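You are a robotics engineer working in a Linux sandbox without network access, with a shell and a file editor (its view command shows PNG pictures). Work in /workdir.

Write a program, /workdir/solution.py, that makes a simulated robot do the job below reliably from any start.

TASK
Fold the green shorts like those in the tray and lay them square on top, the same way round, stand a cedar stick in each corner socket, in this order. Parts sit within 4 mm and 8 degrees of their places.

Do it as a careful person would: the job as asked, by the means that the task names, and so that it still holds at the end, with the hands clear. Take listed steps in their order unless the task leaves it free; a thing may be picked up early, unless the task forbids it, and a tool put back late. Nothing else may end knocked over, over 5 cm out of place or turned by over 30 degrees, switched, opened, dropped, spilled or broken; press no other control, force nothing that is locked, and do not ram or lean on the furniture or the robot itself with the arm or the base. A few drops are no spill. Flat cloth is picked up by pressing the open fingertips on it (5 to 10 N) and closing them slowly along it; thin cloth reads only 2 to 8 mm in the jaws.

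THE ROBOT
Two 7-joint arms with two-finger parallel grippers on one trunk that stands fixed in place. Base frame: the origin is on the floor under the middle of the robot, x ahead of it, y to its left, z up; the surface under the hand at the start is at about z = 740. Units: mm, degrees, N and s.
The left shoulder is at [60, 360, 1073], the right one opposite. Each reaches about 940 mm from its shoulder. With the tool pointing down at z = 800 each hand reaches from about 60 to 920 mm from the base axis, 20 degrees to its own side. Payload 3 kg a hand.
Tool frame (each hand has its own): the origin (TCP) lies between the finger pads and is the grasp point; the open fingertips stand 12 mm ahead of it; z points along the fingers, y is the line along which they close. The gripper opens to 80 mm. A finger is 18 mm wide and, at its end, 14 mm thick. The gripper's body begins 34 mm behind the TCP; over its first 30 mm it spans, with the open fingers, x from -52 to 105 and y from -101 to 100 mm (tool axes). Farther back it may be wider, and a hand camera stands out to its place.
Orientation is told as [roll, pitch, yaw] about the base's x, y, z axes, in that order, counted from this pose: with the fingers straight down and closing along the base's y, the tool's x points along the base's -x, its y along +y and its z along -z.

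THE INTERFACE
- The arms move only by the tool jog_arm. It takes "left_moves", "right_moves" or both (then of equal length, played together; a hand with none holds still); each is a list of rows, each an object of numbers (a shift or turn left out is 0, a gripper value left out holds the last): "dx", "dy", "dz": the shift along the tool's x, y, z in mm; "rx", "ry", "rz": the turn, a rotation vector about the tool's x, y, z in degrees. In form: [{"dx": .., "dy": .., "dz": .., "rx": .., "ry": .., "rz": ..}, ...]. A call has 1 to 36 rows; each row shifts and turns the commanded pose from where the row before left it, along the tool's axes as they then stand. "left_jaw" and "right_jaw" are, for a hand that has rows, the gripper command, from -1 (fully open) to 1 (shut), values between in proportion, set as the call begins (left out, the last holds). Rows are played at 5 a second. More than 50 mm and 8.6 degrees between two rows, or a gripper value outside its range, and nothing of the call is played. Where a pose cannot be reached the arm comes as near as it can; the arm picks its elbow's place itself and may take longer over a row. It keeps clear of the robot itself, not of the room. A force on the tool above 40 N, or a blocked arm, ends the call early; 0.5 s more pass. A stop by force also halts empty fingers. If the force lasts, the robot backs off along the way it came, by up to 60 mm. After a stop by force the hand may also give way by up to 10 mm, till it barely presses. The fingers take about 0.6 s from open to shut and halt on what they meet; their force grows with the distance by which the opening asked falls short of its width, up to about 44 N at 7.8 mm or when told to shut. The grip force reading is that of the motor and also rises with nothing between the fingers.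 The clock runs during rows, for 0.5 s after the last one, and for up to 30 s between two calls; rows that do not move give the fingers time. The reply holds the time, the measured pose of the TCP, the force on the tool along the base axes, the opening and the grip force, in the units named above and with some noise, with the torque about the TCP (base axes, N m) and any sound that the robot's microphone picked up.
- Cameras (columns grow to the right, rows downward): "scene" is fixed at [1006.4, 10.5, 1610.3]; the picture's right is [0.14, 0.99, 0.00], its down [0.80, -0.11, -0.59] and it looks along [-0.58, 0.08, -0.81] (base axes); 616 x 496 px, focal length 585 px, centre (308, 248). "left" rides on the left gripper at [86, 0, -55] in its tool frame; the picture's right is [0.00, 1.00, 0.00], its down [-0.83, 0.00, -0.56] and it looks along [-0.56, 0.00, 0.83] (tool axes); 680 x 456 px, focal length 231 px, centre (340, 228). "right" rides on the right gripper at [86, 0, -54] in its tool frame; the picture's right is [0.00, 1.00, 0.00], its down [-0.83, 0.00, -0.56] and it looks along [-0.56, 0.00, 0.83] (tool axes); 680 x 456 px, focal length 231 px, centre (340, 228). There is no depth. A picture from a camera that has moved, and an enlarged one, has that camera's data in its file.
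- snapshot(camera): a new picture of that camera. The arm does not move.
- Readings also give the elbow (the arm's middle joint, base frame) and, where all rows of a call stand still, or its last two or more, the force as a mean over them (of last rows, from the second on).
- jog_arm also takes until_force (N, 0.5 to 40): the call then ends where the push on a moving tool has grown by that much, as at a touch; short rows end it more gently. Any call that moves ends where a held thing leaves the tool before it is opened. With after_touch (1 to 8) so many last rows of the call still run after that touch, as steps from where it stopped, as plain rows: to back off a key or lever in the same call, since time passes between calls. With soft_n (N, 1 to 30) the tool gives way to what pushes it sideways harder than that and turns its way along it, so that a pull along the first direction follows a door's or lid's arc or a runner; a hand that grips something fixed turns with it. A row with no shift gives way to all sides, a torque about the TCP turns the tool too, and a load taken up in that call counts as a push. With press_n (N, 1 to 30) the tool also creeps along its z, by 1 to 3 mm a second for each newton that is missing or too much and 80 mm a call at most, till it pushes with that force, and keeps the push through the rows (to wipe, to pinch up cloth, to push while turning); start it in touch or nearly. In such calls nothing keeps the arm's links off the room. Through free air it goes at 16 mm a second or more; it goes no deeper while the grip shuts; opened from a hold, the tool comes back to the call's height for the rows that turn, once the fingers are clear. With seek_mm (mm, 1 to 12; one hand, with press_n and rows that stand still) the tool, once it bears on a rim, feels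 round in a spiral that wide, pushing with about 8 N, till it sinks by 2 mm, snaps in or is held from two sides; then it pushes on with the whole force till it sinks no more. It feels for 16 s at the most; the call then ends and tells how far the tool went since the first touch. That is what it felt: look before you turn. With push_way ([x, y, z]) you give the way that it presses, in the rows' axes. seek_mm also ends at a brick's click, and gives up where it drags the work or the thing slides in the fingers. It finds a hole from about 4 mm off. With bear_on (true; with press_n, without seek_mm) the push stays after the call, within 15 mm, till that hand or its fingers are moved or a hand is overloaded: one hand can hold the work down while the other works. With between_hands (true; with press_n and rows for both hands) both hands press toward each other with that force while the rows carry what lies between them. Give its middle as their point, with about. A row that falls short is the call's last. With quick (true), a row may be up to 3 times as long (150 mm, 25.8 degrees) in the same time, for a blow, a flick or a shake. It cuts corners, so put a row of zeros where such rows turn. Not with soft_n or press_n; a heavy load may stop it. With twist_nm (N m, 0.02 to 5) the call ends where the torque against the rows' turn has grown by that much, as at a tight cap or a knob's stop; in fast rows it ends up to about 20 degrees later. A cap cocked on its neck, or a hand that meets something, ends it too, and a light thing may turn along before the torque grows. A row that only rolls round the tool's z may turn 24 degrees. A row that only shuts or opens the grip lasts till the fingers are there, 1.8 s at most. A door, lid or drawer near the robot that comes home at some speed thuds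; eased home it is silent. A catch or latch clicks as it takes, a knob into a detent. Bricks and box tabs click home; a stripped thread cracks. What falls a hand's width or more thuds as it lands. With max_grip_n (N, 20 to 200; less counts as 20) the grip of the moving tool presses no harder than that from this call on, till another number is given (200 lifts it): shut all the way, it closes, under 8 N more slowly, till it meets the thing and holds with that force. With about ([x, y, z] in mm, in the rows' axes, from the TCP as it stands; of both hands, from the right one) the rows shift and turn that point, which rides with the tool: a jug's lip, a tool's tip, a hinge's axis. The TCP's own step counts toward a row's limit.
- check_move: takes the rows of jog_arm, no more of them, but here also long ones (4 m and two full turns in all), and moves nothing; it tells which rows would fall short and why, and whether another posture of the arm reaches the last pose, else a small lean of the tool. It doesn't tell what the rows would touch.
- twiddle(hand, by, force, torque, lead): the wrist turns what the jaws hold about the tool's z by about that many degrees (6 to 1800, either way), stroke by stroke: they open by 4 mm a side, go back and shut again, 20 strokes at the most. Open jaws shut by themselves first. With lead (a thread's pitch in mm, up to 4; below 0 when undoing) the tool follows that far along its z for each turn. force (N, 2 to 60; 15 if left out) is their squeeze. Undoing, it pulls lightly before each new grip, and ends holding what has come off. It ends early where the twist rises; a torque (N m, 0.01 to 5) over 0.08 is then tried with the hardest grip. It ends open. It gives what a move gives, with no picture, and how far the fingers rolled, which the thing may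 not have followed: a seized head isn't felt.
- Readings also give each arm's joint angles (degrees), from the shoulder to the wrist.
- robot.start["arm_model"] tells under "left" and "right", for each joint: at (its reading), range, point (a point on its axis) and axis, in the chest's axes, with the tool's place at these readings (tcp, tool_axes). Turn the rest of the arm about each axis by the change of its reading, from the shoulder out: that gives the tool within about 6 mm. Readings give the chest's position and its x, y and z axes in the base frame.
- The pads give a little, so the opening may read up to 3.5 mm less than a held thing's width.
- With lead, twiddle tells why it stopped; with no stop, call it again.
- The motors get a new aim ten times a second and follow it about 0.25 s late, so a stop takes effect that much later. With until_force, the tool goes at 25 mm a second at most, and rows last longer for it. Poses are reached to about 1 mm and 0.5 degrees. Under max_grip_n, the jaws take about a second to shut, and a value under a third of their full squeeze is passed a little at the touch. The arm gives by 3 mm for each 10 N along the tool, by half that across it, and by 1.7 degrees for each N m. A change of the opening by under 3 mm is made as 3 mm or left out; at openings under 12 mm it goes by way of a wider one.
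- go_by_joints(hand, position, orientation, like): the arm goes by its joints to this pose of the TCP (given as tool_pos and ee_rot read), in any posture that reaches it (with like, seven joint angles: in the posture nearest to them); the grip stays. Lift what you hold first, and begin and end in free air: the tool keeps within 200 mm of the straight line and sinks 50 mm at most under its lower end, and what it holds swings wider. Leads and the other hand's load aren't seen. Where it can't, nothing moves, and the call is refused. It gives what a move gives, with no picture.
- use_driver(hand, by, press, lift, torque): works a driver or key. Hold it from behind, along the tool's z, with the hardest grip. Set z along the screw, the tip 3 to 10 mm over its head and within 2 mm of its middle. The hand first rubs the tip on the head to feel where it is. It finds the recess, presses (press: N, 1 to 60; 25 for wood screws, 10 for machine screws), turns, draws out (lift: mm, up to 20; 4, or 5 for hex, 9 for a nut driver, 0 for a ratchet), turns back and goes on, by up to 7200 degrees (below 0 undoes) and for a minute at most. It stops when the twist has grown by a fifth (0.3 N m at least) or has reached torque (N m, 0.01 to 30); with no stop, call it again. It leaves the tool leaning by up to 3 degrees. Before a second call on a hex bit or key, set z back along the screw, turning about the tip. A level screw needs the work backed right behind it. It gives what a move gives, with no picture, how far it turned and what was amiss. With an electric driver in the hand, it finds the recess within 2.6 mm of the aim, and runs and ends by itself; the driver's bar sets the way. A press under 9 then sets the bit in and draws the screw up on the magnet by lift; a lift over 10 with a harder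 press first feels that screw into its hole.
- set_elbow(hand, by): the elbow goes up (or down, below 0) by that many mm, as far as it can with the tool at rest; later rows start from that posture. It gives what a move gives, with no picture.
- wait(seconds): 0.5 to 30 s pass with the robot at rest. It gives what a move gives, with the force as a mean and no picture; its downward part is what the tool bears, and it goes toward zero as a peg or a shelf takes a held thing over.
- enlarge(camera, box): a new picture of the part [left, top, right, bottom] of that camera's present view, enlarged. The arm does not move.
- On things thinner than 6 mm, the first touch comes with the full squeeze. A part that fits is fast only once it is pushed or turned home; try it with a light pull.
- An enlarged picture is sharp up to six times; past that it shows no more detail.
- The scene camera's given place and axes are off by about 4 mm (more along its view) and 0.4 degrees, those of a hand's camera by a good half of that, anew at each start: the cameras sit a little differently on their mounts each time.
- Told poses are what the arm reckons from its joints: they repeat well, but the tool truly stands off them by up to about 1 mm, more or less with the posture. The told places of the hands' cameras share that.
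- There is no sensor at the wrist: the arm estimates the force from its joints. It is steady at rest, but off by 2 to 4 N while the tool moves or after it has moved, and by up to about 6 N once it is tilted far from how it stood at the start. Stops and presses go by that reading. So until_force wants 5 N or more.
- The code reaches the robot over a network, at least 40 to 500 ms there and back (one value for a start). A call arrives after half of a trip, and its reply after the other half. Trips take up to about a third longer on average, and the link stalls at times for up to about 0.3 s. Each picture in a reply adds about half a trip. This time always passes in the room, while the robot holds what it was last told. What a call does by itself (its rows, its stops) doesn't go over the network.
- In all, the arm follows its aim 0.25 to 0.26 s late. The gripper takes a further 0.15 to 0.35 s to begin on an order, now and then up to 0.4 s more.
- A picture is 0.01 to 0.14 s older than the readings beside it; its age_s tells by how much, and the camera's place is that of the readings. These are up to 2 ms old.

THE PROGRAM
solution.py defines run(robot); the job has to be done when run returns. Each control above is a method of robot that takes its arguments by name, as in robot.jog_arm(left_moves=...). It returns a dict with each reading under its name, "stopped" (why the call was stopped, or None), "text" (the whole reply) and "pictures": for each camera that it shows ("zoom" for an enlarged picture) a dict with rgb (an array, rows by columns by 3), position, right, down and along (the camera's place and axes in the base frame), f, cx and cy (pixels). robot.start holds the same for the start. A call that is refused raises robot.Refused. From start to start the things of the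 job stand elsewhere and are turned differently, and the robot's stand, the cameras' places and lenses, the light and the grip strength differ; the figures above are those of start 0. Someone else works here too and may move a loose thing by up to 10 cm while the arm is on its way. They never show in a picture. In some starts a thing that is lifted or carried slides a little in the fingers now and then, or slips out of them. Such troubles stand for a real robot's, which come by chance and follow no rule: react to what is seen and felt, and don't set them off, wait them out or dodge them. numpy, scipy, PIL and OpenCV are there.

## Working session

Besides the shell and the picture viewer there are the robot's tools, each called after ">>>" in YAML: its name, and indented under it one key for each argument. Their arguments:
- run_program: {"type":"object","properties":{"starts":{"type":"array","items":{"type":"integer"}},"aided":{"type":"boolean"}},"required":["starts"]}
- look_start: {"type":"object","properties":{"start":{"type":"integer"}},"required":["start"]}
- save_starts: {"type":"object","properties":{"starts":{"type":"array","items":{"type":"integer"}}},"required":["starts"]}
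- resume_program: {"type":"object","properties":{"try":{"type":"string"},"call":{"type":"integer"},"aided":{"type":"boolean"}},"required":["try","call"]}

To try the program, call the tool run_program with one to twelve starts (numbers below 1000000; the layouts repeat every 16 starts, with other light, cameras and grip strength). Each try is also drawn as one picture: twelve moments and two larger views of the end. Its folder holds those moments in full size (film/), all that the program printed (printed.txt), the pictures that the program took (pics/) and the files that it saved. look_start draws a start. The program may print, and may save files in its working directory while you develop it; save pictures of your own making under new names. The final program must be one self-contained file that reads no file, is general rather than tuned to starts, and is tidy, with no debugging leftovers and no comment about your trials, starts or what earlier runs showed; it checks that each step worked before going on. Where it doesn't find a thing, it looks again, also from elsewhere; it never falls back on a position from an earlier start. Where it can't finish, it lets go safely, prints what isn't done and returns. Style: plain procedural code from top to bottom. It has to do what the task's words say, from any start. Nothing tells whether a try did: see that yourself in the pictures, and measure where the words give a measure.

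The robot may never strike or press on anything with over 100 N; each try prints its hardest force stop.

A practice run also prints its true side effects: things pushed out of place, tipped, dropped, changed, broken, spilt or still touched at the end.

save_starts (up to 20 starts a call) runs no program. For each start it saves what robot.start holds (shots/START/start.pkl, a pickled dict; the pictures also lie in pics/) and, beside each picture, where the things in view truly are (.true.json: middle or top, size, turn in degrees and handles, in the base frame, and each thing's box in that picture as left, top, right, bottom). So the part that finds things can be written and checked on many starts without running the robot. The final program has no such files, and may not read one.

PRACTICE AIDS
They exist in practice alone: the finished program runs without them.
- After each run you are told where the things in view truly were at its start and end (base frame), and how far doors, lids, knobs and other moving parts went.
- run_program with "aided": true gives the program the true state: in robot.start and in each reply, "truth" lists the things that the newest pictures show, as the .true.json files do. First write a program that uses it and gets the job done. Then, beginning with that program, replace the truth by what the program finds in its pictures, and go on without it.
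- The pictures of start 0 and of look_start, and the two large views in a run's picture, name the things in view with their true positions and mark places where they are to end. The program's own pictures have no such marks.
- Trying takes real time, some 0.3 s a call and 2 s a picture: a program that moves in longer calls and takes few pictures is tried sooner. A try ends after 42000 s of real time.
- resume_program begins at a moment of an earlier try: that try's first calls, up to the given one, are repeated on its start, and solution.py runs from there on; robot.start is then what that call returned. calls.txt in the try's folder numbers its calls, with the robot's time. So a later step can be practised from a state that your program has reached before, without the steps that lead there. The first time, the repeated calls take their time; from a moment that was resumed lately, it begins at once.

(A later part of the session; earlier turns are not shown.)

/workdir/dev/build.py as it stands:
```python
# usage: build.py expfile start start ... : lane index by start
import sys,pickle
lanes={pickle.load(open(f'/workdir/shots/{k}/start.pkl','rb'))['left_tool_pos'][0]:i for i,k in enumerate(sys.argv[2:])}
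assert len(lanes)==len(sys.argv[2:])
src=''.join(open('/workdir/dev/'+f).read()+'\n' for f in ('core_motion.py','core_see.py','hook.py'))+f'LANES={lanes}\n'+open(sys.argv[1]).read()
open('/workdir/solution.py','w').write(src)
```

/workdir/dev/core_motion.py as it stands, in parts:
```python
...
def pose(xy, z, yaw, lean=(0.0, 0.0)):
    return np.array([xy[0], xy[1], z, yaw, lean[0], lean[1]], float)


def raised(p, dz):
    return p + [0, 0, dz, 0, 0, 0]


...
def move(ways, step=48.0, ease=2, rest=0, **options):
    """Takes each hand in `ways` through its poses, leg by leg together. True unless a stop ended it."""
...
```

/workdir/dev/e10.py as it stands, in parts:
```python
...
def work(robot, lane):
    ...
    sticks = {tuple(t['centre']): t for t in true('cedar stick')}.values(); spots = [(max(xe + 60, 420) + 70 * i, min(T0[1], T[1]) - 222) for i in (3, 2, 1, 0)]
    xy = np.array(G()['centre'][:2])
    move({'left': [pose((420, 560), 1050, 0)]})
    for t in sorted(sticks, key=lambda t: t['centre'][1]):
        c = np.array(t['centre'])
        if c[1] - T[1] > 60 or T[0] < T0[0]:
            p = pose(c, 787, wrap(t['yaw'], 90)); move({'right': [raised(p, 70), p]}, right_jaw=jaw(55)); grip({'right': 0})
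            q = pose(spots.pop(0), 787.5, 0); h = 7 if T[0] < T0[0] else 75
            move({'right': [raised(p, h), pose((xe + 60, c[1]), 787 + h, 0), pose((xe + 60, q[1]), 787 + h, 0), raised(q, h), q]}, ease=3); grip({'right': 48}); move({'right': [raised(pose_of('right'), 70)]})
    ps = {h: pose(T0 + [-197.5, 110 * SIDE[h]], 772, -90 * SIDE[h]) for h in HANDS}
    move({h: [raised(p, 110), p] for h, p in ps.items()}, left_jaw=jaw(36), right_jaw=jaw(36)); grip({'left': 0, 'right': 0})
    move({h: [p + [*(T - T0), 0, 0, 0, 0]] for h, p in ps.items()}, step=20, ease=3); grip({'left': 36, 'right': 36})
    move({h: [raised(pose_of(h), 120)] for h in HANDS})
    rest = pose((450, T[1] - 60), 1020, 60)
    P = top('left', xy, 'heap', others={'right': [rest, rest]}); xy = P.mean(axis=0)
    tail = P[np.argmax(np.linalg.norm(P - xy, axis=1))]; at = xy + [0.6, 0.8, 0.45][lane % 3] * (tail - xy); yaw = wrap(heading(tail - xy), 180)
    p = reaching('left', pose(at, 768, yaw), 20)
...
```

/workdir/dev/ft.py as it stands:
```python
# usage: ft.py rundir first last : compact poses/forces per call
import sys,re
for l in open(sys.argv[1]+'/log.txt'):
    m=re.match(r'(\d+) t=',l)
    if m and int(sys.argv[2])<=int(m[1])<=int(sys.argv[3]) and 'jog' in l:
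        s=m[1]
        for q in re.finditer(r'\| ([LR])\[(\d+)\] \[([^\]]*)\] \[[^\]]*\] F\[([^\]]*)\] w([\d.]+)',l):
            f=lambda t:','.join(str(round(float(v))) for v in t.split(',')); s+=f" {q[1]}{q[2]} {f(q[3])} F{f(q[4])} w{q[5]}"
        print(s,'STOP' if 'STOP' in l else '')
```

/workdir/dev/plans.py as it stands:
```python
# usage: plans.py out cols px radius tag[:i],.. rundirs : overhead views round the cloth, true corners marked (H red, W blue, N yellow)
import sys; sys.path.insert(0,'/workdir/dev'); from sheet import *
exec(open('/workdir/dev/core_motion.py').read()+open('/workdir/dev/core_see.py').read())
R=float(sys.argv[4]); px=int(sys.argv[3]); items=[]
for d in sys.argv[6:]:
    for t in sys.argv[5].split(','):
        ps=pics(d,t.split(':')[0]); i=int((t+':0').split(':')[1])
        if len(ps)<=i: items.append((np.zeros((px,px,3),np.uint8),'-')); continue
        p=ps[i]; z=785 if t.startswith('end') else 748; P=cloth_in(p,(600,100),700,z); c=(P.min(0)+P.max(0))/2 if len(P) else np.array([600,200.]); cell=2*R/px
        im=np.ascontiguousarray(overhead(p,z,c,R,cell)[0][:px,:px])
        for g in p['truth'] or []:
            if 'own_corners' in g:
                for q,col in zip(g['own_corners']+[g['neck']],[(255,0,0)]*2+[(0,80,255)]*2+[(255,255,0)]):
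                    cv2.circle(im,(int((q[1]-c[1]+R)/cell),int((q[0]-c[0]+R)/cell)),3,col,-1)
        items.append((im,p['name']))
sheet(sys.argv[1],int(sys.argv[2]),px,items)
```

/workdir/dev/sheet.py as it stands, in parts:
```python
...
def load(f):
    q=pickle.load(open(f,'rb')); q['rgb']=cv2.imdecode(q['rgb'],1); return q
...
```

```bash
cd /workdir; python - <<'E'
s=open('dev/e10.py').read()
s=s.replace("move({'right': [raised(p, h), pose((xe + 60, c[1]), 787 + h, 0), pose((xe + 60, q[1]), 787 + h, 0), raised(q, h), q]}, ease=3)","move({'right': [raised(p, h), *[pose((xe + 60, y), 787 + h, 0) for y in (c[1], q[1]) if h < 20], raised(q, h), q]}, ease=3)")
open('dev/e10.py','w').write(s)
E
python dev/build.py dev/e10.py 9 10 11 15 4 0 2 3 6 12 8 7; python tmp/f9.py 9 11 10 7| cut -c1-150
```

```text
start 9
 . heap . lay1 . h1   CLOSE (4, 11) 12 [589.5, 374.1, 1175.0] [503.8, 158.4, 989.5]
 . lay2   CLOSE (19, 0) 8 [589.5, 374.1, 1175.0] [455.3, 77.1, 757.0]
 . h2 . slack . stretched . flatH . waist . flatW . seams . crosshang . crossed . hem . fold . half . endrel [[-33, 449, -37], [-48, 589, -37], [-73, 
222.6
start 11
 . heap . lay1 . h1   CLOSE (4, 11) 12 [589.5, 374.1, 1175.0] [503.8, 158.4, 989.5]
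 . lay2   CLOSE (19, 0) 8 [589.5, 374.1, 1175.0] [455.3, 77.1, 757.0]
 . h2 . slack . stretched . flatH . waist . flatW . seams . crosshang . crossed . hem . fold . half . endrel [[25, 550, -37], [-21, 683, -37], [-39, 6
221.6
start 10
 . heap . lay1 . h1   CLOSE (4, 11) 12 [589.5, 374.1, 1175.0] [503.8, 158.4, 989.5]
 . lay2   CLOSE (19, 0) 8 [589.5, 374.1, 1175.0] [455.3, 77.1, 757.0]
 . h2 . slack . stretched . flatH . waist . flatW . seams . crosshang . crossed . hem . fold . half . endrel [[34, 479, -37], [5, 617, -37], [-17, 584
209.8
start 7
 . heap . lay1 . h1 . lay2 . h2 . slack . stretched . flatH . waist . flatW . seams . crosshang . crossed . hem . fold   SHORT left (128, 14) [ 601. -
 . half   SHORT left (217, 15) [ 523. -333.  803.] [ 161.  -96.  -90.   98. -111.   67.  116.]
   SHORT left (197, 14) [ 523. -333.  803.] [ 161.  -96.  -90.   98. -111.   67.  116.]
   SHORT left (229, 17) [ 450.  300. 1050.] [ 91. -76. -63. 142. -60.  94.  58.]
 . endrel [[85, 505, -37], [43, 639, -37], [25, 604, -5], [50, 571, -28]] [33, 677, -27] 818.0
232.0
```

>>> run_program:
  starts: [9,10,11,15,4,0,2,3,6,12,8,7]
  aided: true

```text
start 9: the program crashed; ended at 56 s after 23 calls; force stops 0; side effects: wk store was pushed out of place; picture: runs/013_start9/film.png
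truly, at the start (base frame, mm): green shorts middle [463.0, 287.0, 765.0], its own corners (two of the hem, then the upper outer ends) [[503.0, 216.0, 741.0], [488.0, 356.0, 741.0], [463.0, 325.0, 773.0], [481.0, 288.0, 750.0]], the middle of its top edge [485.0, 395.0, 751.0], 25% lying open; cedar stick middle [282.0, -164.0, 771.0], turned -129.0 degrees; cedar stick middle [252.0, -71.0, 771.0], turned -87.0 degrees; cedar stick middle [262.0, 116.0, 771.0], turned -14.0 degrees; cedar stick middle [236.0, -267.0, 771.0], turned 46.0 degrees; folded blue shorts middle [536.0, -148.0, 770.0], turned -89.0 degrees; folded beige shorts middle [520.0, -159.0, 754.0], turned -91.0 degrees; storage tray middle [535.0, -150.0, 758.0], turned -90.0 degrees
truly, at the end (base frame, mm): green shorts middle [463.0, 287.0, 765.0], its own corners (two of the hem, then the upper outer ends) [[503.0, 216.0, 741.0], [488.0, 356.0, 741.0], [463.0, 325.0, 773.0], [481.0, 288.0, 750.0]], the middle of its top edge [485.0, 395.0, 751.0], 25% lying open; cedar stick middle [236.0, -267.0, 771.0], turned 46.0 degrees; folded blue shorts middle [536.0, -233.0, 770.0], turned -89.0 degrees; folded beige shorts middle [520.0, -244.0, 754.0], turned -91.0 degrees; storage tray middle [535.0, -235.0, 758.0], turned -90.0 degrees
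solution.py:348: RuntimeWarning: Mean of empty slice.
  P = top('left', xy, 'heap', others={'right': [rest, rest]}); xy = P.mean(axis=0)
  ret = um.true_divide(
Traceback (most recent call last):
  File "solution.py", line 329, in run
    try: work(robot, LANES[robot.start['left_tool_pos'][0]])
         ~~~~^^^^^^^^^^^^^^^^^^^^^^^^^^^^^^^^^^^^^^^^^^^^^^^
  File "solution.py", line 349, in work
    tail = P[np.argmax(np.linalg.norm(P - xy, axis=1))]; at = xy + [0.6, 0.8, 0.45][lane % 3] * (tail - xy); yaw = wrap(heading(tail - xy), 180)
             ~~~~~~~~~^^^^^^^^^^^^^^^^^^^^^^^^^^^^^^^^
ValueError: attempt to get argmax of an empty sequence

start 10: the program ran to its end; ended at 142 s after 67 calls; force stops 0; side effects: none; picture: runs/013_start10/film.png
truly, at the start (base frame, mm): green shorts middle [623.0, 313.0, 765.0], its own corners (two of the hem, then the upper outer ends) [[670.0, 246.0, 741.0], [641.0, 384.0, 741.0], [619.0, 351.0, 773.0], [641.0, 316.0, 750.0]], the middle of its top edge [634.0, 423.0, 751.0], 25% lying open; cedar stick middle [354.0, -73.0, 771.0], turned 155.0 degrees; cedar stick middle [398.0, -181.0, 771.0], turned 17.0 degrees; cedar stick middle [371.0, -325.0, 771.0], turned 37.0 degrees; cedar stick middle [383.0, -127.0, 771.0], turned -107.0 degrees; folded blue shorts middle [636.0, -198.0, 770.0], turned -89.0 degrees; folded beige shorts middle [620.0, -209.0, 754.0], turned -91.0 degrees; storage tray middle [635.0, -200.0, 758.0], turned -90.0 degrees
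truly, at the end (base frame, mm): green shorts middle [575.0, 255.0, 750.0], its own corners (two of the hem, then the upper outer ends) [[789.0, 8.0, 754.0], [752.0, 412.0, 743.0], [350.0, 443.0, 742.0], [364.0, 155.0, 742.0]], the middle of its top edge [411.0, 313.0, 742.0], 72% lying open; cedar stick middle [398.0, -181.0, 771.0], turned 17.0 degrees; cedar stick middle [371.0, -325.0, 771.0], turned 37.0 degrees
FAILED seams missed

start 11: the program ran to its end; ended at 167 s after 73 calls; force stops 0; side effects: wk store was pushed out of place; picture: runs/013_start11/film.png
truly, at the start (base frame, mm): green shorts middle [556.0, 377.0, 765.0], its own corners (two of the hem, then the upper outer ends) [[611.0, 317.0, 741.0], [565.0, 450.0, 741.0], [547.0, 414.0, 773.0], [573.0, 382.0, 750.0]], the middle of its top edge [553.0, 487.0, 751.0], 25% lying open; cedar stick middle [308.0, -240.0, 771.0], turned 68.0 degrees; cedar stick middle [409.0, 78.0, 771.0], turned -10.0 degrees; cedar stick middle [332.0, -163.0, 771.0], turned -84.0 degrees; cedar stick middle [301.0, -25.0, 771.0], turned 142.0 degrees; folded blue shorts middle [586.0, -148.0, 770.0], turned -89.0 degrees; folded beige shorts middle [570.0, -159.0, 754.0], turned -91.0 degrees; storage tray middle [585.0, -150.0, 758.0], turned -90.0 degrees
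truly, at the end (base frame, mm): green shorts middle [696.0, 208.0, 752.0], its own corners (two of the hem, then the upper outer ends) [[718.0, 1.0, 749.0], [754.0, 574.0, 768.0], [572.0, 214.0, 741.0], [741.0, -56.0, 750.0]], the middle of its top edge [635.0, 80.0, 742.0], 43% lying open; cedar stick middle [308.0, -240.0, 771.0], turned 68.0 degrees; cedar stick middle [489.0, -457.0, 771.0], turned -1.0 degrees; cedar stick middle [630.0, -457.0, 771.0], turned -90.0 degrees; cedar stick middle [560.0, -457.0, 771.0], turned -180.0 degrees; folded blue shorts middle [587.0, -232.0, 770.0], turned -89.0 degrees; folded beige shorts middle [572.0, -243.0, 754.0], turned -91.0 degrees; storage tray middle [586.0, -234.0, 758.0], turned -90.0 degrees
not flat 0
retry h1 missed
not flat 1
retry h1 missed
not flat 2
FAILED spread

start 15: the program crashed; ended at 178 s after 70 calls; force stops 0; side effects: wk store was pushed out of place; wk shorts is still touched; picture: runs/013_start15/film.png
truly, at the start (base frame, mm): green shorts middle [537.0, 290.0, 765.0], its own corners (two of the hem, then the upper outer ends) [[555.0, 211.0, 741.0], [580.0, 350.0, 741.0], [548.0, 327.0, 773.0], [555.0, 287.0, 750.0]], the middle of its top edge [588.0, 388.0, 751.0], 25% lying open; cedar stick middle [353.0, 115.0, 771.0], turned -119.0 degrees; cedar stick middle [356.0, 29.0, 771.0], turned 131.0 degrees; cedar stick middle [338.0, -95.0, 771.0], turned 128.0 degrees; cedar stick middle [396.0, -305.0, 771.0], turned 8.0 degrees; folded blue shorts middle [636.0, -148.0, 770.0], turned -89.0 degrees; folded beige shorts middle [620.0, -159.0, 754.0], turned -91.0 degrees; storage tray middle [635.0, -150.0, 758.0], turned -90.0 degrees
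truly, at the end (base frame, mm): green shorts middle [537.0, 219.0, 1214.0], its own corners (two of the hem, then the upper outer ends) [[434.0, 141.0, 1248.0], [459.0, 206.0, 1075.0], [590.0, 279.0, 1010.0], [503.0, 236.0, 1146.0]], the middle of its top edge [608.0, 227.0, 1118.0], 17% lying open; cedar stick middle [489.0, -457.0, 771.0], turned -90.0 degrees; cedar stick middle [560.0, -457.0, 771.0], turned 90.0 degrees; cedar stick middle [630.0, -457.0, 771.0], turned 90.0 degrees; cedar stick middle [396.0, -308.0, 771.0], turned -2.0 degrees
retry lay2
not flat 0
retry h2 missed
not flat 1
Traceback (most recent call last):
  File "solution.py", line 329, in run
    try: work(robot, LANES[robot.start['left_tool_pos'][0]])
         ~~~~^^^^^^^^^^^^^^^^^^^^^^^^^^^^^^^^^^^^^^^^^^^^^^^
  File "solution.py", line 365, in work
    p = at_tip('right', P, -way, 70, 16); pinch({'right': p}, 46, 'h2')
  File "solution.py", line 308, in at_tip
    tip, inward = tip_of(points, way)
                  ~~~~~~^^^^^^^^^^^^^
  File "solution.py", line 232, in tip_of
    tip = points[along > along.max() - 4].mean(axis=0)
                         ~~~~~~~~~^^
ValueError: zero-size array to reduction operation maximum which has no identity

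start 4: the program ran to its end; ended at 230 s after 98 calls; force stops 0; side effects: wk shorts is still touched; picture: runs/013_start4/film.png
truly, at the start (base frame, mm): green shorts middle [672.0, 314.0, 765.0], its own corners (two of the hem, then the upper outer ends) [[681.0, 233.0, 741.0], [721.0, 369.0, 741.0], [686.0, 349.0, 773.0], [689.0, 308.0, 750.0]], the middle of its top edge [733.0, 405.0, 751.0], 25% lying open; cedar stick middle [413.0, -273.0, 771.0], turned 174.0 degrees; cedar stick middle [450.0, 24.0, 771.0], turned -94.0 degrees; cedar stick middle [431.0, -187.0, 771.0], turned -157.0 degrees; cedar stick middle [403.0, -97.0, 771.0], turned 63.0 degrees; folded blue shorts middle [686.0, -198.0, 770.0], turned -89.0 degrees; folded beige shorts middle [670.0, -209.0, 754.0], turned -91.0 degrees; storage tray middle [685.0, -200.0, 758.0], turned -90.0 degrees
truly, at the end (base frame, mm): green shorts middle [648.0, -144.0, 776.0], its own corners (two of the hem, then the upper outer ends) [[774.0, -382.0, 756.0], [662.0, 92.0, 773.0], [843.0, -74.0, 770.0], [659.0, -373.0, 798.0]], the middle of its top edge [765.0, -231.0, 788.0], 51% lying open; cedar stick middle [634.0, -458.0, 771.0], turned 180.0 degrees; cedar stick middle [428.0, -458.0, 771.0], turned -90.0 degrees; cedar stick middle [566.0, -456.0, 771.0], turned -180.0 degrees; cedar stick middle [496.0, -458.0, 771.0], turned 90.0 degrees; folded blue shorts middle [651.0, -233.0, 770.0], turned -89.0 degrees; storage tray middle [650.0, -235.0, 758.0], turned -90.0 degrees
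FAILED fold missed

start 0: the program ran to its end; ended at 257 s after 115 calls; force stops 0; side effects: wk store was pushed out of place; picture: runs/013_start0/film.png
truly, at the start (base frame, mm): green shorts middle [628.0, 281.0, 765.0], its own corners (two of the hem, then the upper outer ends) [[675.0, 215.0, 741.0], [645.0, 353.0, 741.0], [623.0, 319.0, 773.0], [645.0, 284.0, 750.0]], the middle of its top edge [637.0, 391.0, 751.0], 25% lying open; cedar stick middle [456.0, -48.0, 771.0], turned -107.0 degrees; cedar stick middle [465.0, -102.0, 771.0], turned -147.0 degrees; cedar stick middle [451.0, 175.0, 771.0], turned 14.0 degrees; cedar stick middle [491.0, -277.0, 771.0], turned 28.0 degrees; folded blue shorts middle [736.0, -148.0, 770.0], turned -89.0 degrees; folded beige shorts middle [720.0, -159.0, 754.0], turned -91.0 degrees; storage tray middle [735.0, -150.0, 758.0], turned -90.0 degrees
truly, at the end (base frame, mm): green shorts middle [634.0, -218.0, 793.0], its own corners (two of the hem, then the upper outer ends) [[714.0, -370.0, 793.0], [686.0, -391.0, 783.0], [769.0, -243.0, 825.0], [759.0, -253.0, 800.0]], the middle of its top edge [774.0, -78.0, 786.0], 29% lying open; cedar stick middle [542.0, -457.0, 771.0], turned -90.0 degrees; cedar stick middle [614.0, -459.0, 771.0], turned -180.0 degrees; cedar stick middle [473.0, -458.0, 771.0], turned 0.0 degrees; cedar stick middle [685.0, -458.0, 771.0], turned 0.0 degrees; folded blue shorts middle [652.0, -234.0, 770.0], turned -90.0 degrees; folded beige shorts middle [636.0, -246.0, 754.0], turned -91.0 degrees; storage tray middle [651.0, -236.0, 758.0], turned -90.0 degrees
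rel [[63, -137, 15], [35, -158, 5], [118, -10, 47], [108, -20, 22]] [123, 155, 8] 838.0

start 2: the program ran to its end; ended at 190 s after 79 calls; force stops 0; side effects: wk store was pushed out of place; picture: runs/013_start2/film.png
truly, at the start (base frame, mm): green shorts middle [731.0, 193.0, 765.0], its own corners (two of the hem, then the upper outer ends) [[780.0, 128.0, 741.0], [746.0, 266.0, 741.0], [726.0, 231.0, 773.0], [749.0, 197.0, 750.0]], the middle of its top edge [738.0, 303.0, 751.0], 25% lying open; cedar stick middle [549.0, 1.0, 771.0], turned 148.0 degrees; cedar stick middle [494.0, 10.0, 771.0], turned -130.0 degrees; cedar stick middle [478.0, -338.0, 771.0], turned -103.0 degrees; cedar stick middle [458.0, -260.0, 771.0], turned 73.0 degrees; folded blue shorts middle [736.0, -248.0, 770.0], turned -89.0 degrees; folded beige shorts middle [720.0, -259.0, 754.0], turned -91.0 degrees; storage tray middle [735.0, -250.0, 758.0], turned -90.0 degrees
truly, at the end (base frame, mm): green shorts middle [683.0, 289.0, 749.0], its own corners (two of the hem, then the upper outer ends) [[877.0, -36.0, 756.0], [820.0, 603.0, 753.0], [461.0, 439.0, 745.0], [476.0, 171.0, 753.0]], the middle of its top edge [500.0, 302.0, 743.0], 68% lying open; cedar stick middle [546.0, -472.0, 771.0], turned 180.0 degrees; cedar stick middle [445.0, 4.0, 771.0], turned -124.0 degrees; cedar stick middle [686.0, -472.0, 771.0], turned -90.0 degrees; cedar stick middle [615.0, -472.0, 771.0], turned 90.0 degrees; folded blue shorts middle [651.0, -234.0, 770.0], turned -89.0 degrees; folded beige shorts middle [635.0, -245.0, 754.0], turned -91.0 degrees; storage tray middle [650.0, -236.0, 758.0], turned -90.0 degrees
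not flat 0
retry h1 missed
not flat 1
retry h1 missed
not flat 2
FAILED spread

start 3: the program ran to its end; ended at 223 s after 93 calls; force stops 0; side effects: wk store was pushed out of place; picture: runs/013_start3/film.png
truly, at the start (base frame, mm): green shorts middle [689.0, 146.0, 765.0], its own corners (two of the hem, then the upper outer ends) [[697.0, 65.0, 741.0], [740.0, 199.0, 741.0], [705.0, 181.0, 773.0], [706.0, 140.0, 750.0]], the middle of its top edge [753.0, 236.0, 751.0], 25% lying open; cedar stick middle [588.0, 4.0, 771.0], turned 108.0 degrees; cedar stick middle [444.0, -179.0, 771.0], turned -70.0 degrees; cedar stick middle [477.0, -462.0, 771.0], turned 144.0 degrees; cedar stick middle [498.0, -401.0, 771.0], turned -67.0 degrees; folded blue shorts middle [736.0, -298.0, 770.0], turned -89.0 degrees; folded beige shorts middle [720.0, -309.0, 754.0], turned -91.0 degrees; storage tray middle [735.0, -300.0, 758.0], turned -90.0 degrees
truly, at the end (base frame, mm): green shorts middle [745.0, 292.0, 750.0], its own corners (two of the hem, then the upper outer ends) [[501.0, 397.0, 748.0], [850.0, -28.0, 741.0], [603.0, 317.0, 751.0], [852.0, 569.0, 770.0]], the middle of its top edge [738.0, 440.0, 748.0], 53% lying open; cedar stick middle [686.0, -522.0, 771.0], turned 180.0 degrees; cedar stick middle [620.0, -523.0, 771.0], turned -90.0 degrees; folded blue shorts middle [651.0, -233.0, 770.0], turned -89.0 degrees; folded beige shorts middle [635.0, -244.0, 754.0], turned -91.0 degrees; storage tray middle [650.0, -235.0, 758.0], turned -90.0 degrees
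not flat 0
not flat 1
retry h1 missed
not flat 2
FAILED spread

start 6: the program ran to its end; ended at 210 s after 91 calls; force stops 1, the hardest at 55 N; side effects: wk store was pushed out of place; picture: runs/013_start6/film.png
truly, at the start (base frame, mm): green shorts middle [744.0, 178.0, 765.0], its own corners (two of the hem, then the upper outer ends) [[739.0, 97.0, 741.0], [803.0, 223.0, 741.0], [765.0, 211.0, 773.0], [760.0, 170.0, 750.0]], the middle of its top edge [821.0, 257.0, 751.0], 25% lying open; cedar stick middle [514.0, -158.0, 771.0], turned -68.0 degrees; cedar stick middle [526.0, -476.0, 771.0], turned -129.0 degrees; cedar stick middle [543.0, -237.0, 771.0], turned 85.0 degrees; cedar stick middle [542.0, -392.0, 771.0], turned 163.0 degrees; folded blue shorts middle [786.0, -298.0, 770.0], turned -89.0 degrees; folded beige shorts middle [770.0, -309.0, 754.0], turned -91.0 degrees; storage tray middle [785.0, -300.0, 758.0], turned -90.0 degrees
truly, at the end (base frame, mm): green shorts middle [554.0, -34.0, 782.0], its own corners (two of the hem, then the upper outer ends) [[604.0, 211.0, 744.0], [525.0, -113.0, 850.0], [499.0, -230.0, 781.0], [532.0, -10.0, 741.0]], the middle of its top edge [554.0, -52.0, 774.0], 27% lying open; cedar stick middle [527.0, -522.0, 771.0], turned -90.0 degrees; cedar stick middle [734.0, -523.0, 771.0], turned -90.0 degrees; cedar stick middle [594.0, -523.0, 771.0], turned 90.0 degrees; cedar stick middle [666.0, -522.0, 771.0], turned 180.0 degrees; folded blue shorts middle [652.0, -236.0, 770.0], turned -90.0 degrees; folded beige shorts middle [636.0, -247.0, 754.0], turned -91.0 degrees; storage tray middle [650.0, -238.0, 758.0], turned -90.0 degrees
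not flat 0
retry lost in stretch
not flat 1
retry h1 missed
not flat 2
FAILED spread

start 12: the program ran to its end; ended at 174 s after 79 calls; force stops 0; side effects: wk store was pushed out of place; picture: runs/013_start12/film.png
truly, at the start (base frame, mm): green shorts middle [681.0, 309.0, 765.0], its own corners (two of the hem, then the upper outer ends) [[699.0, 230.0, 741.0], [724.0, 369.0, 741.0], [692.0, 346.0, 773.0], [699.0, 306.0, 750.0]], the middle of its top edge [732.0, 407.0, 751.0], 25% lying open; cedar stick middle [536.0, -179.0, 771.0], turned -34.0 degrees; cedar stick middle [495.0, -247.0, 771.0], turned 117.0 degrees; cedar stick middle [534.0, -57.0, 771.0], turned 56.0 degrees; cedar stick middle [490.0, 107.0, 771.0], turned 56.0 degrees; folded blue shorts middle [786.0, -98.0, 770.0], turned -89.0 degrees; folded beige shorts middle [770.0, -109.0, 754.0], turned -91.0 degrees; storage tray middle [785.0, -100.0, 758.0], turned -90.0 degrees
truly, at the end (base frame, mm): green shorts middle [739.0, 221.0, 748.0], its own corners (two of the hem, then the upper outer ends) [[456.0, 120.0, 749.0], [819.0, 599.0, 752.0], [704.0, 181.0, 742.0], [866.0, -48.0, 748.0]], the middle of its top edge [786.0, 56.0, 741.0], 62% lying open; cedar stick middle [664.0, -457.0, 771.0], turned 0.0 degrees; cedar stick middle [735.0, -458.0, 771.0], turned 90.0 degrees; cedar stick middle [595.0, -457.0, 771.0], turned 90.0 degrees; folded blue shorts middle [651.0, -233.0, 770.0], turned -89.0 degrees; folded beige shorts middle [635.0, -243.0, 754.0], turned -90.0 degrees; storage tray middle [651.0, -234.0, 758.0], turned -90.0 degrees
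not flat 0
retry h1 missed
not flat 1
retry h1 missed
not flat 2
FAILED spread

start 8: the program ran to its end; ended at 185 s after 79 calls; force stops 0; side effects: wk store was pushed out of place; picture: runs/013_start8/film.png
truly, at the start (base frame, mm): green shorts middle [745.0, 306.0, 765.0], its own corners (two of the hem, then the upper outer ends) [[739.0, 225.0, 741.0], [804.0, 350.0, 741.0], [766.0, 338.0, 773.0], [760.0, 297.0, 750.0]], the middle of its top edge [823.0, 384.0, 751.0], 25% lying open; cedar stick middle [513.0, -78.0, 771.0], turned 128.0 degrees; cedar stick middle [545.0, -208.0, 771.0], turned 169.0 degrees; cedar stick middle [580.0, 100.0, 771.0], turned -113.0 degrees; cedar stick middle [539.0, -133.0, 771.0], turned 112.0 degrees; folded blue shorts middle [786.0, -198.0, 770.0], turned -89.0 degrees; folded beige shorts middle [770.0, -209.0, 754.0], turned -91.0 degrees; storage tray middle [785.0, -200.0, 758.0], turned -90.0 degrees
truly, at the end (base frame, mm): green shorts middle [800.0, 287.0, 755.0], its own corners (two of the hem, then the upper outer ends) [[715.0, 559.0, 750.0], [799.0, 36.0, 746.0], [666.0, 134.0, 751.0], [751.0, 462.0, 741.0]], the middle of its top edge [676.0, 322.0, 742.0], 45% lying open; cedar stick middle [595.0, -457.0, 771.0], turned 90.0 degrees; cedar stick middle [736.0, -457.0, 771.0], turned 180.0 degrees; cedar stick middle [668.0, -456.0, 771.0], turned 90.0 degrees; folded blue shorts middle [651.0, -234.0, 770.0], turned -89.0 degrees; folded beige shorts middle [635.0, -245.0, 754.0], turned -91.0 degrees; storage tray middle [650.0, -236.0, 758.0], turned -90.0 degrees
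retry lay2
not flat 0
not flat 1
retry h1 missed
not flat 2
FAILED spread

start 7: the program ran to its end; ended at 172 s after 78 calls; force stops 0; side effects: wk store was pushed out of place; picture: runs/013_start7/film.png
truly, at the start (base frame, mm): green shorts middle [683.0, 333.0, 765.0], its own corners (two of the hem, then the upper outer ends) [[736.0, 272.0, 741.0], [694.0, 406.0, 741.0], [676.0, 371.0, 773.0], [701.0, 338.0, 750.0]], the middle of its top edge [684.0, 444.0, 751.0], 25% lying open; cedar stick middle [413.0, 158.0, 771.0], turned 158.0 degrees; cedar stick middle [412.0, -39.0, 771.0], turned -1.0 degrees; cedar stick middle [402.0, -188.0, 771.0], turned -20.0 degrees; cedar stick middle [409.0, -292.0, 771.0], turned 178.0 degrees; folded blue shorts middle [686.0, -98.0, 770.0], turned -89.0 degrees; folded beige shorts middle [670.0, -109.0, 754.0], turned -91.0 degrees; storage tray middle [685.0, -100.0, 758.0], turned -90.0 degrees
truly, at the end (base frame, mm): green shorts middle [709.0, 223.0, 754.0], its own corners (two of the hem, then the upper outer ends) [[400.0, 202.0, 745.0], [770.0, 495.0, 762.0], [731.0, 141.0, 741.0], [758.0, 1.0, 745.0]], the middle of its top edge [820.0, 33.0, 742.0], 52% lying open; cedar stick middle [423.0, -457.0, 771.0], turned 180.0 degrees; cedar stick middle [493.0, -457.0, 771.0], turned 0.0 degrees; cedar stick middle [566.0, -457.0, 771.0], turned 0.0 degrees; cedar stick middle [634.0, -457.0, 771.0], turned -180.0 degrees; folded blue shorts middle [651.0, -233.0, 770.0], turned -89.0 degrees; folded beige shorts middle [635.0, -244.0, 754.0], turned -90.0 degrees; storage tray middle [650.0, -235.0, 758.0], turned -90.0 degrees
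retry h1 missed
not flat 0
not flat 1
retry h1 missed
not flat 2
FAILED spread
```

```bash
cd /workdir; python dev/plans.py tmp/a.png 9 220 420 lay1,lay2,flatH runs/013_start{10,11,15,4,0,2,3,6,12,8,7}; python dev/plans.py tmp/b.png 4 420 380 flatW,crossed,end runs/013_start{0,4,10}; for s in 10 11 15 4 0 2 3 6 12 8 7; do echo $s $(grep -E "^# (span|waist|corners|area)" runs/013_start$s/log.txt | cut -c3- | tr -d ','); done; python dev/ft.py runs/013_start9 1 23 | tail -12
```

```text
10 span 594.1 waist 327.3 100.0 141856 area 42856
11 span 635.9 waist 360.4 82.6 97836 waist 360.3 82.5 97556 waist 359.0 82.9 97796
15 waist 126.7 61.2 48240 waist 299.6 93.2 93324
4 span 572.8 waist 319.9 100.0 125944 area 90260 span 571.6 corners [-122.8 444.3] [-139.3 435.7] [114.9 -129.7] [-144.9 -142.1]
0 span 622.6 waist 356.2 100.0 141252 area 201520 span 523.6 corners [45.6 463.2] [-143.8 427.2] [56.9 -134.8] [-136.3 -108.7]
2 span 661.0 waist 280.8 98.3 159176 waist 281.0 98.2 158980 waist 287.4 98.7 159712
3 span 595.8 waist 286.3 99.7 117496 span 669.9 waist 39.1 63.7 120968 waist 41.2 63.9 121192
6 span 562.9 waist 144.3 95.1 141920 waist 387.5 68.8 73772 waist 359.8 75.4 72008
12 span 654.2 waist 17.7 60.8 149500 waist 16.4 60.2 149408 waist 15.5 62.9 149468
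8 waist 129.3 70.2 56212 span 532.1 waist 407.7 94.4 114304 waist 405.3 94.6 114352
7 waist 225.1 83.2 76776 span 562.5 waist 11.2 71.5 128728 waist 10.6 71.3 128788
11 R3 561,-456,857 F0,1,0 w48.1 
12 R16 264,117,789 F0,1,1 w55.1 
13 R1 264,117,789 F0,1,1 w28.1 
14 R18 491,-457,788 F0,1,5 w28.1 
15 R1 490,-456,787 F0,0,2 w48.1 
16 R3 490,-456,857 F-2,2,0 w48.1 
17 L17 338,-40,773 F0,-1,0 w35.7 R17 338,-260,771 F-1,1,2 w36.0 
18 L1 338,-40,772 F0,-2,0 w5.8 R1 339,-260,771 F-3,-1,6 w5.8 
19 L7 337,-125,772 F-1,1,0 w5.8 R7 338,-346,771 F3,1,-2 w5.8 
20 L1 339,-125,772 F1,0,0 w36.0 R1 338,-346,773 F0,0,0 w36.0 
21 L4 338,-125,831 F1,-1,-1 w36.0 R4 337,-345,796 F0,1,0 w36.0 
22 L18 338,-125,835 F-1,-1,0 w36.0 R18 337,-345,796 F0,1,0 w36.0 
```

View /workdir/tmp/a.png

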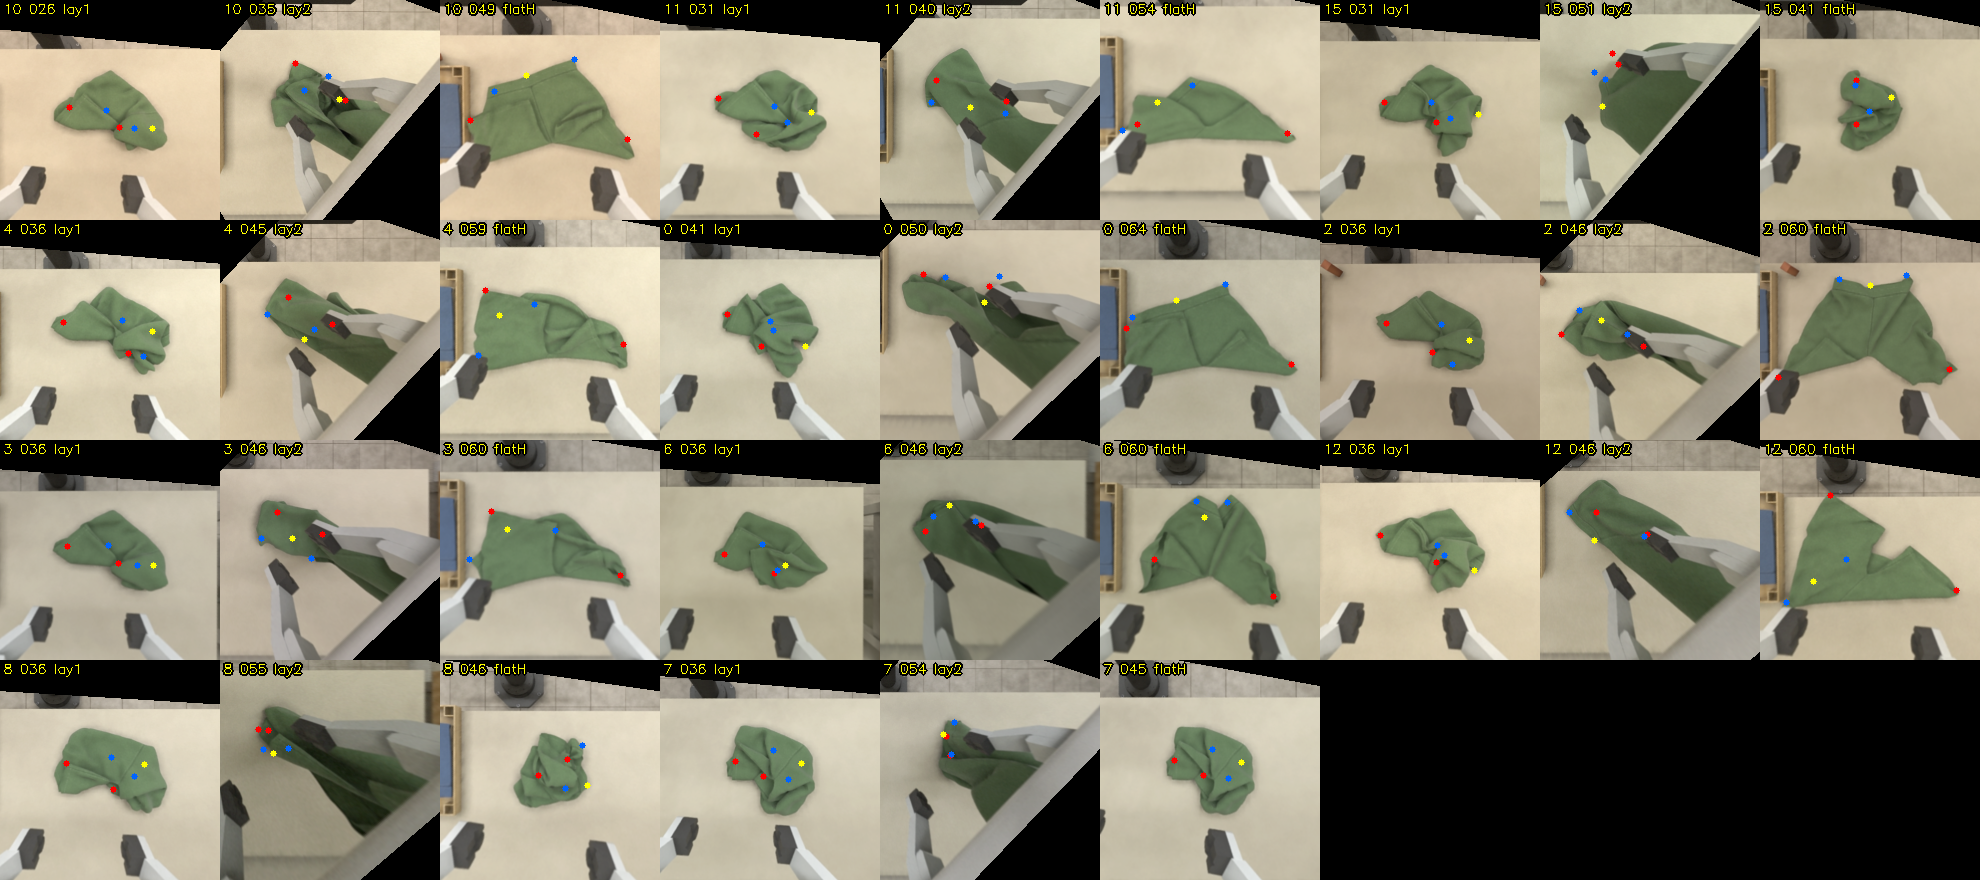

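View /workdir/tmp/b.png

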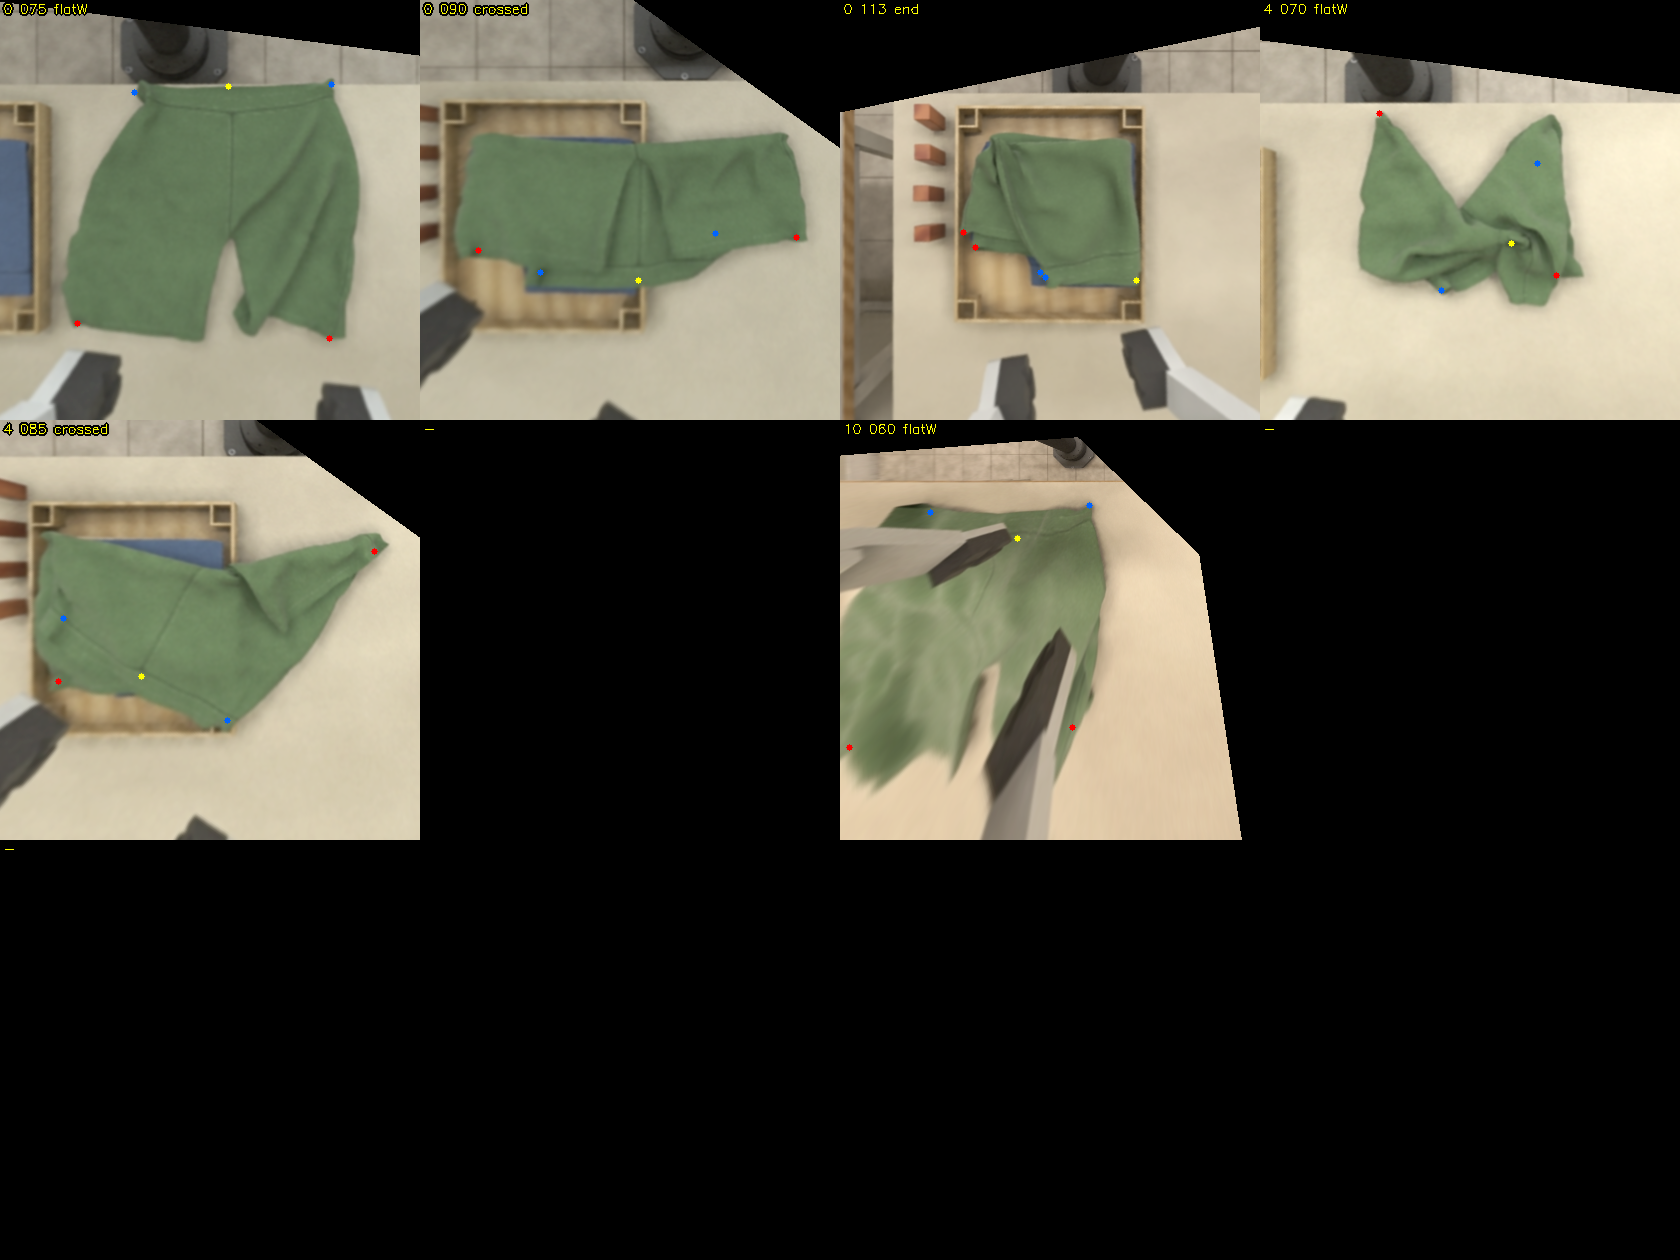

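```bash
cd /workdir
sh() { grep -E "^($2) t=" runs/013_start$1/log.txt | sed -E 's/ t=[0-9.]+ jog_arm//; s/F\[[^]]*\]//g; s/, /,/g' | cut -c1-420; }; sh 9 '17|19|21|22'; sh 10 '57|59'; for s in 10 11 15 4 0 2 3 6 12 8 7; do echo $s $(grep -E "out of reach|STOP|left the" runs/013_start$s/log.txt | sed -E 's/^([0-9]+) .*(STOP.{30}|!! (left|right) hand.*\(row [0-9]+: (.{34})).*/\1 \3 \4/' | cut -c1-70 | tr '\n' ';'); done; python -c "
import pickle; m=pickle.load(open('shots/0/start.pkl','rb'))['arm_model']; print(m['left']['range'],m['right']['range'])"
```

```text
17 {'left_jaw': 0.1,'right_jaw': 0.1} | L[17] [338.2,-39.8,772.6] [-0.2,0.0,-89.8]  w35.7 q[41,26,11,137,-15,17,-23] | R[17] [338.4,-259.5,771.4] [0.0,0.1,89.9]  w36.0 q[-4,13,8,165,-62,2,-23]
19 {} | L[7] [337.0,-125.0,772.4] [-0.1,0.4,-90.0]  w5.8 q[47,33,11,123,-15,25,-18] | R[7] [338.5,-345.6,771.4] [0.0,-0.1,90.1]  w5.8 q[-14,12,0,167,-67,0,-36]
21 {} | L[4] [337.8,-125.0,831.3] [0.1,0.1,-89.9]  w36.0 q[44,25,15,125,-12,31,-21] | R[4] [337.3,-345.1,795.7] [0.0,-0.1,90.0]  w36.0 q[-33,4,25,174,-34,2,-63] !! right hand out of reach,approached as far as the arm can: row 2 (row 2: joint 4 at its end (1 is at the shoulder); short by 36.0 mm and 0.0 degrees)
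22 {} | L[18] [338.1,-125.3,834.9] [0.0,0.0,-89.9]  w36.0 q[44,24,15,125,-12,31,-21] | R[18] [337.3,-345.0,795.9] [0.0,-0.1,90.0]  w36.0 q[-33,4,25,174,-34,2,-63] !! right hand out of reach,approached as far as the arm can: row 1 (row 1: the arm would meet the robot's body; short by 16.0 mm and 2.0 degrees)
57 {} | L[21] [364.8,431.7,764.4] [10.7,-10.6,-46.0]  w4.8 q[130,-27,-143,171,22,-30,-84] | R[21] [364.9,136.6,764.7] [-10.9,-10.5,46.0]  w3.0 q[29,40,29,117,-65,33,64]
59 {} | L[15] [365.2,431.9,846.9] [10.6,-10.6,-46.0]  w60.2 q[50,-7,-49,171,71,-5,-115] | R[15] [366.1,133.1,894.9] [-10.4,-10.3,46.4]  w60.4 q[19,23,41,123,-46,39,48] !! left hand out of reach,approached as far as the arm can: row 4 (row 4: the arm can't take that pose from this posture; short by 36.0 mm and 0.0 degre
10 43 ;59 left the arm can't take that pose from ;61 right the arm would meet the other arm; ;
11 48 ;55 left joint 1, 7 at its end (1 is at the;64 left joint 1, 7 at its end (1 is at the;
15 37 ;57 left the arm would meet the other arm; ;59 right the arm would meet the other arm; ;61 left the arm would meet the other arm; ;62 left the arm would meet the robot's bod;63 left the arm would meet the robot's bod;66 left the arm would meet the other arm; ;68 left joint 1, 7 at its end (1 is at the;
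4 53 ;
0 58 ;83 ;
2 54 ;
3 54 ;77 ;84 left joint 1, 7 at its end (1 is at the;86 left joint 1, 7 at its end (1 is at the;
6 54 ;77 ;82 left the arm would meet the other arm; ;87 ;89 right the arm would meet the other arm; ;
12 54 ;61 left joint 7 at its end (1 is at the sh;62 left joint 7 at its end (1 is at the sh;63 left joint 7 at its end (1 is at the sh;70 left joint 7 at its end (1 is at the sh;71 left joint 7 at its end (1 is at the sh;72 left joint 7 at its end (1 is at the sh;
8 42 ;63 ;70 left the arm is stretched; short by 22.;71 left the arm is stretched; short by 0.0;72 left the arm is stretched; short by 0.0;
7 62 ;69 left joint 1 at its end (1 is at the sh;
[[-164.0, 164.0], [-99.0, 99.0], [-164.0, 164.0], [6.0, 174.0], [-164.0, 164.0], [-33.0, 179.0], [-209.0, 119.0]] [[-164.0, 164.0], [-99.0, 99.0], [-164.0, 164.0], [6.0, 174.0], [-164.0, 164.0], [-33.0, 179.0], [-209.0, 119.0]]
```

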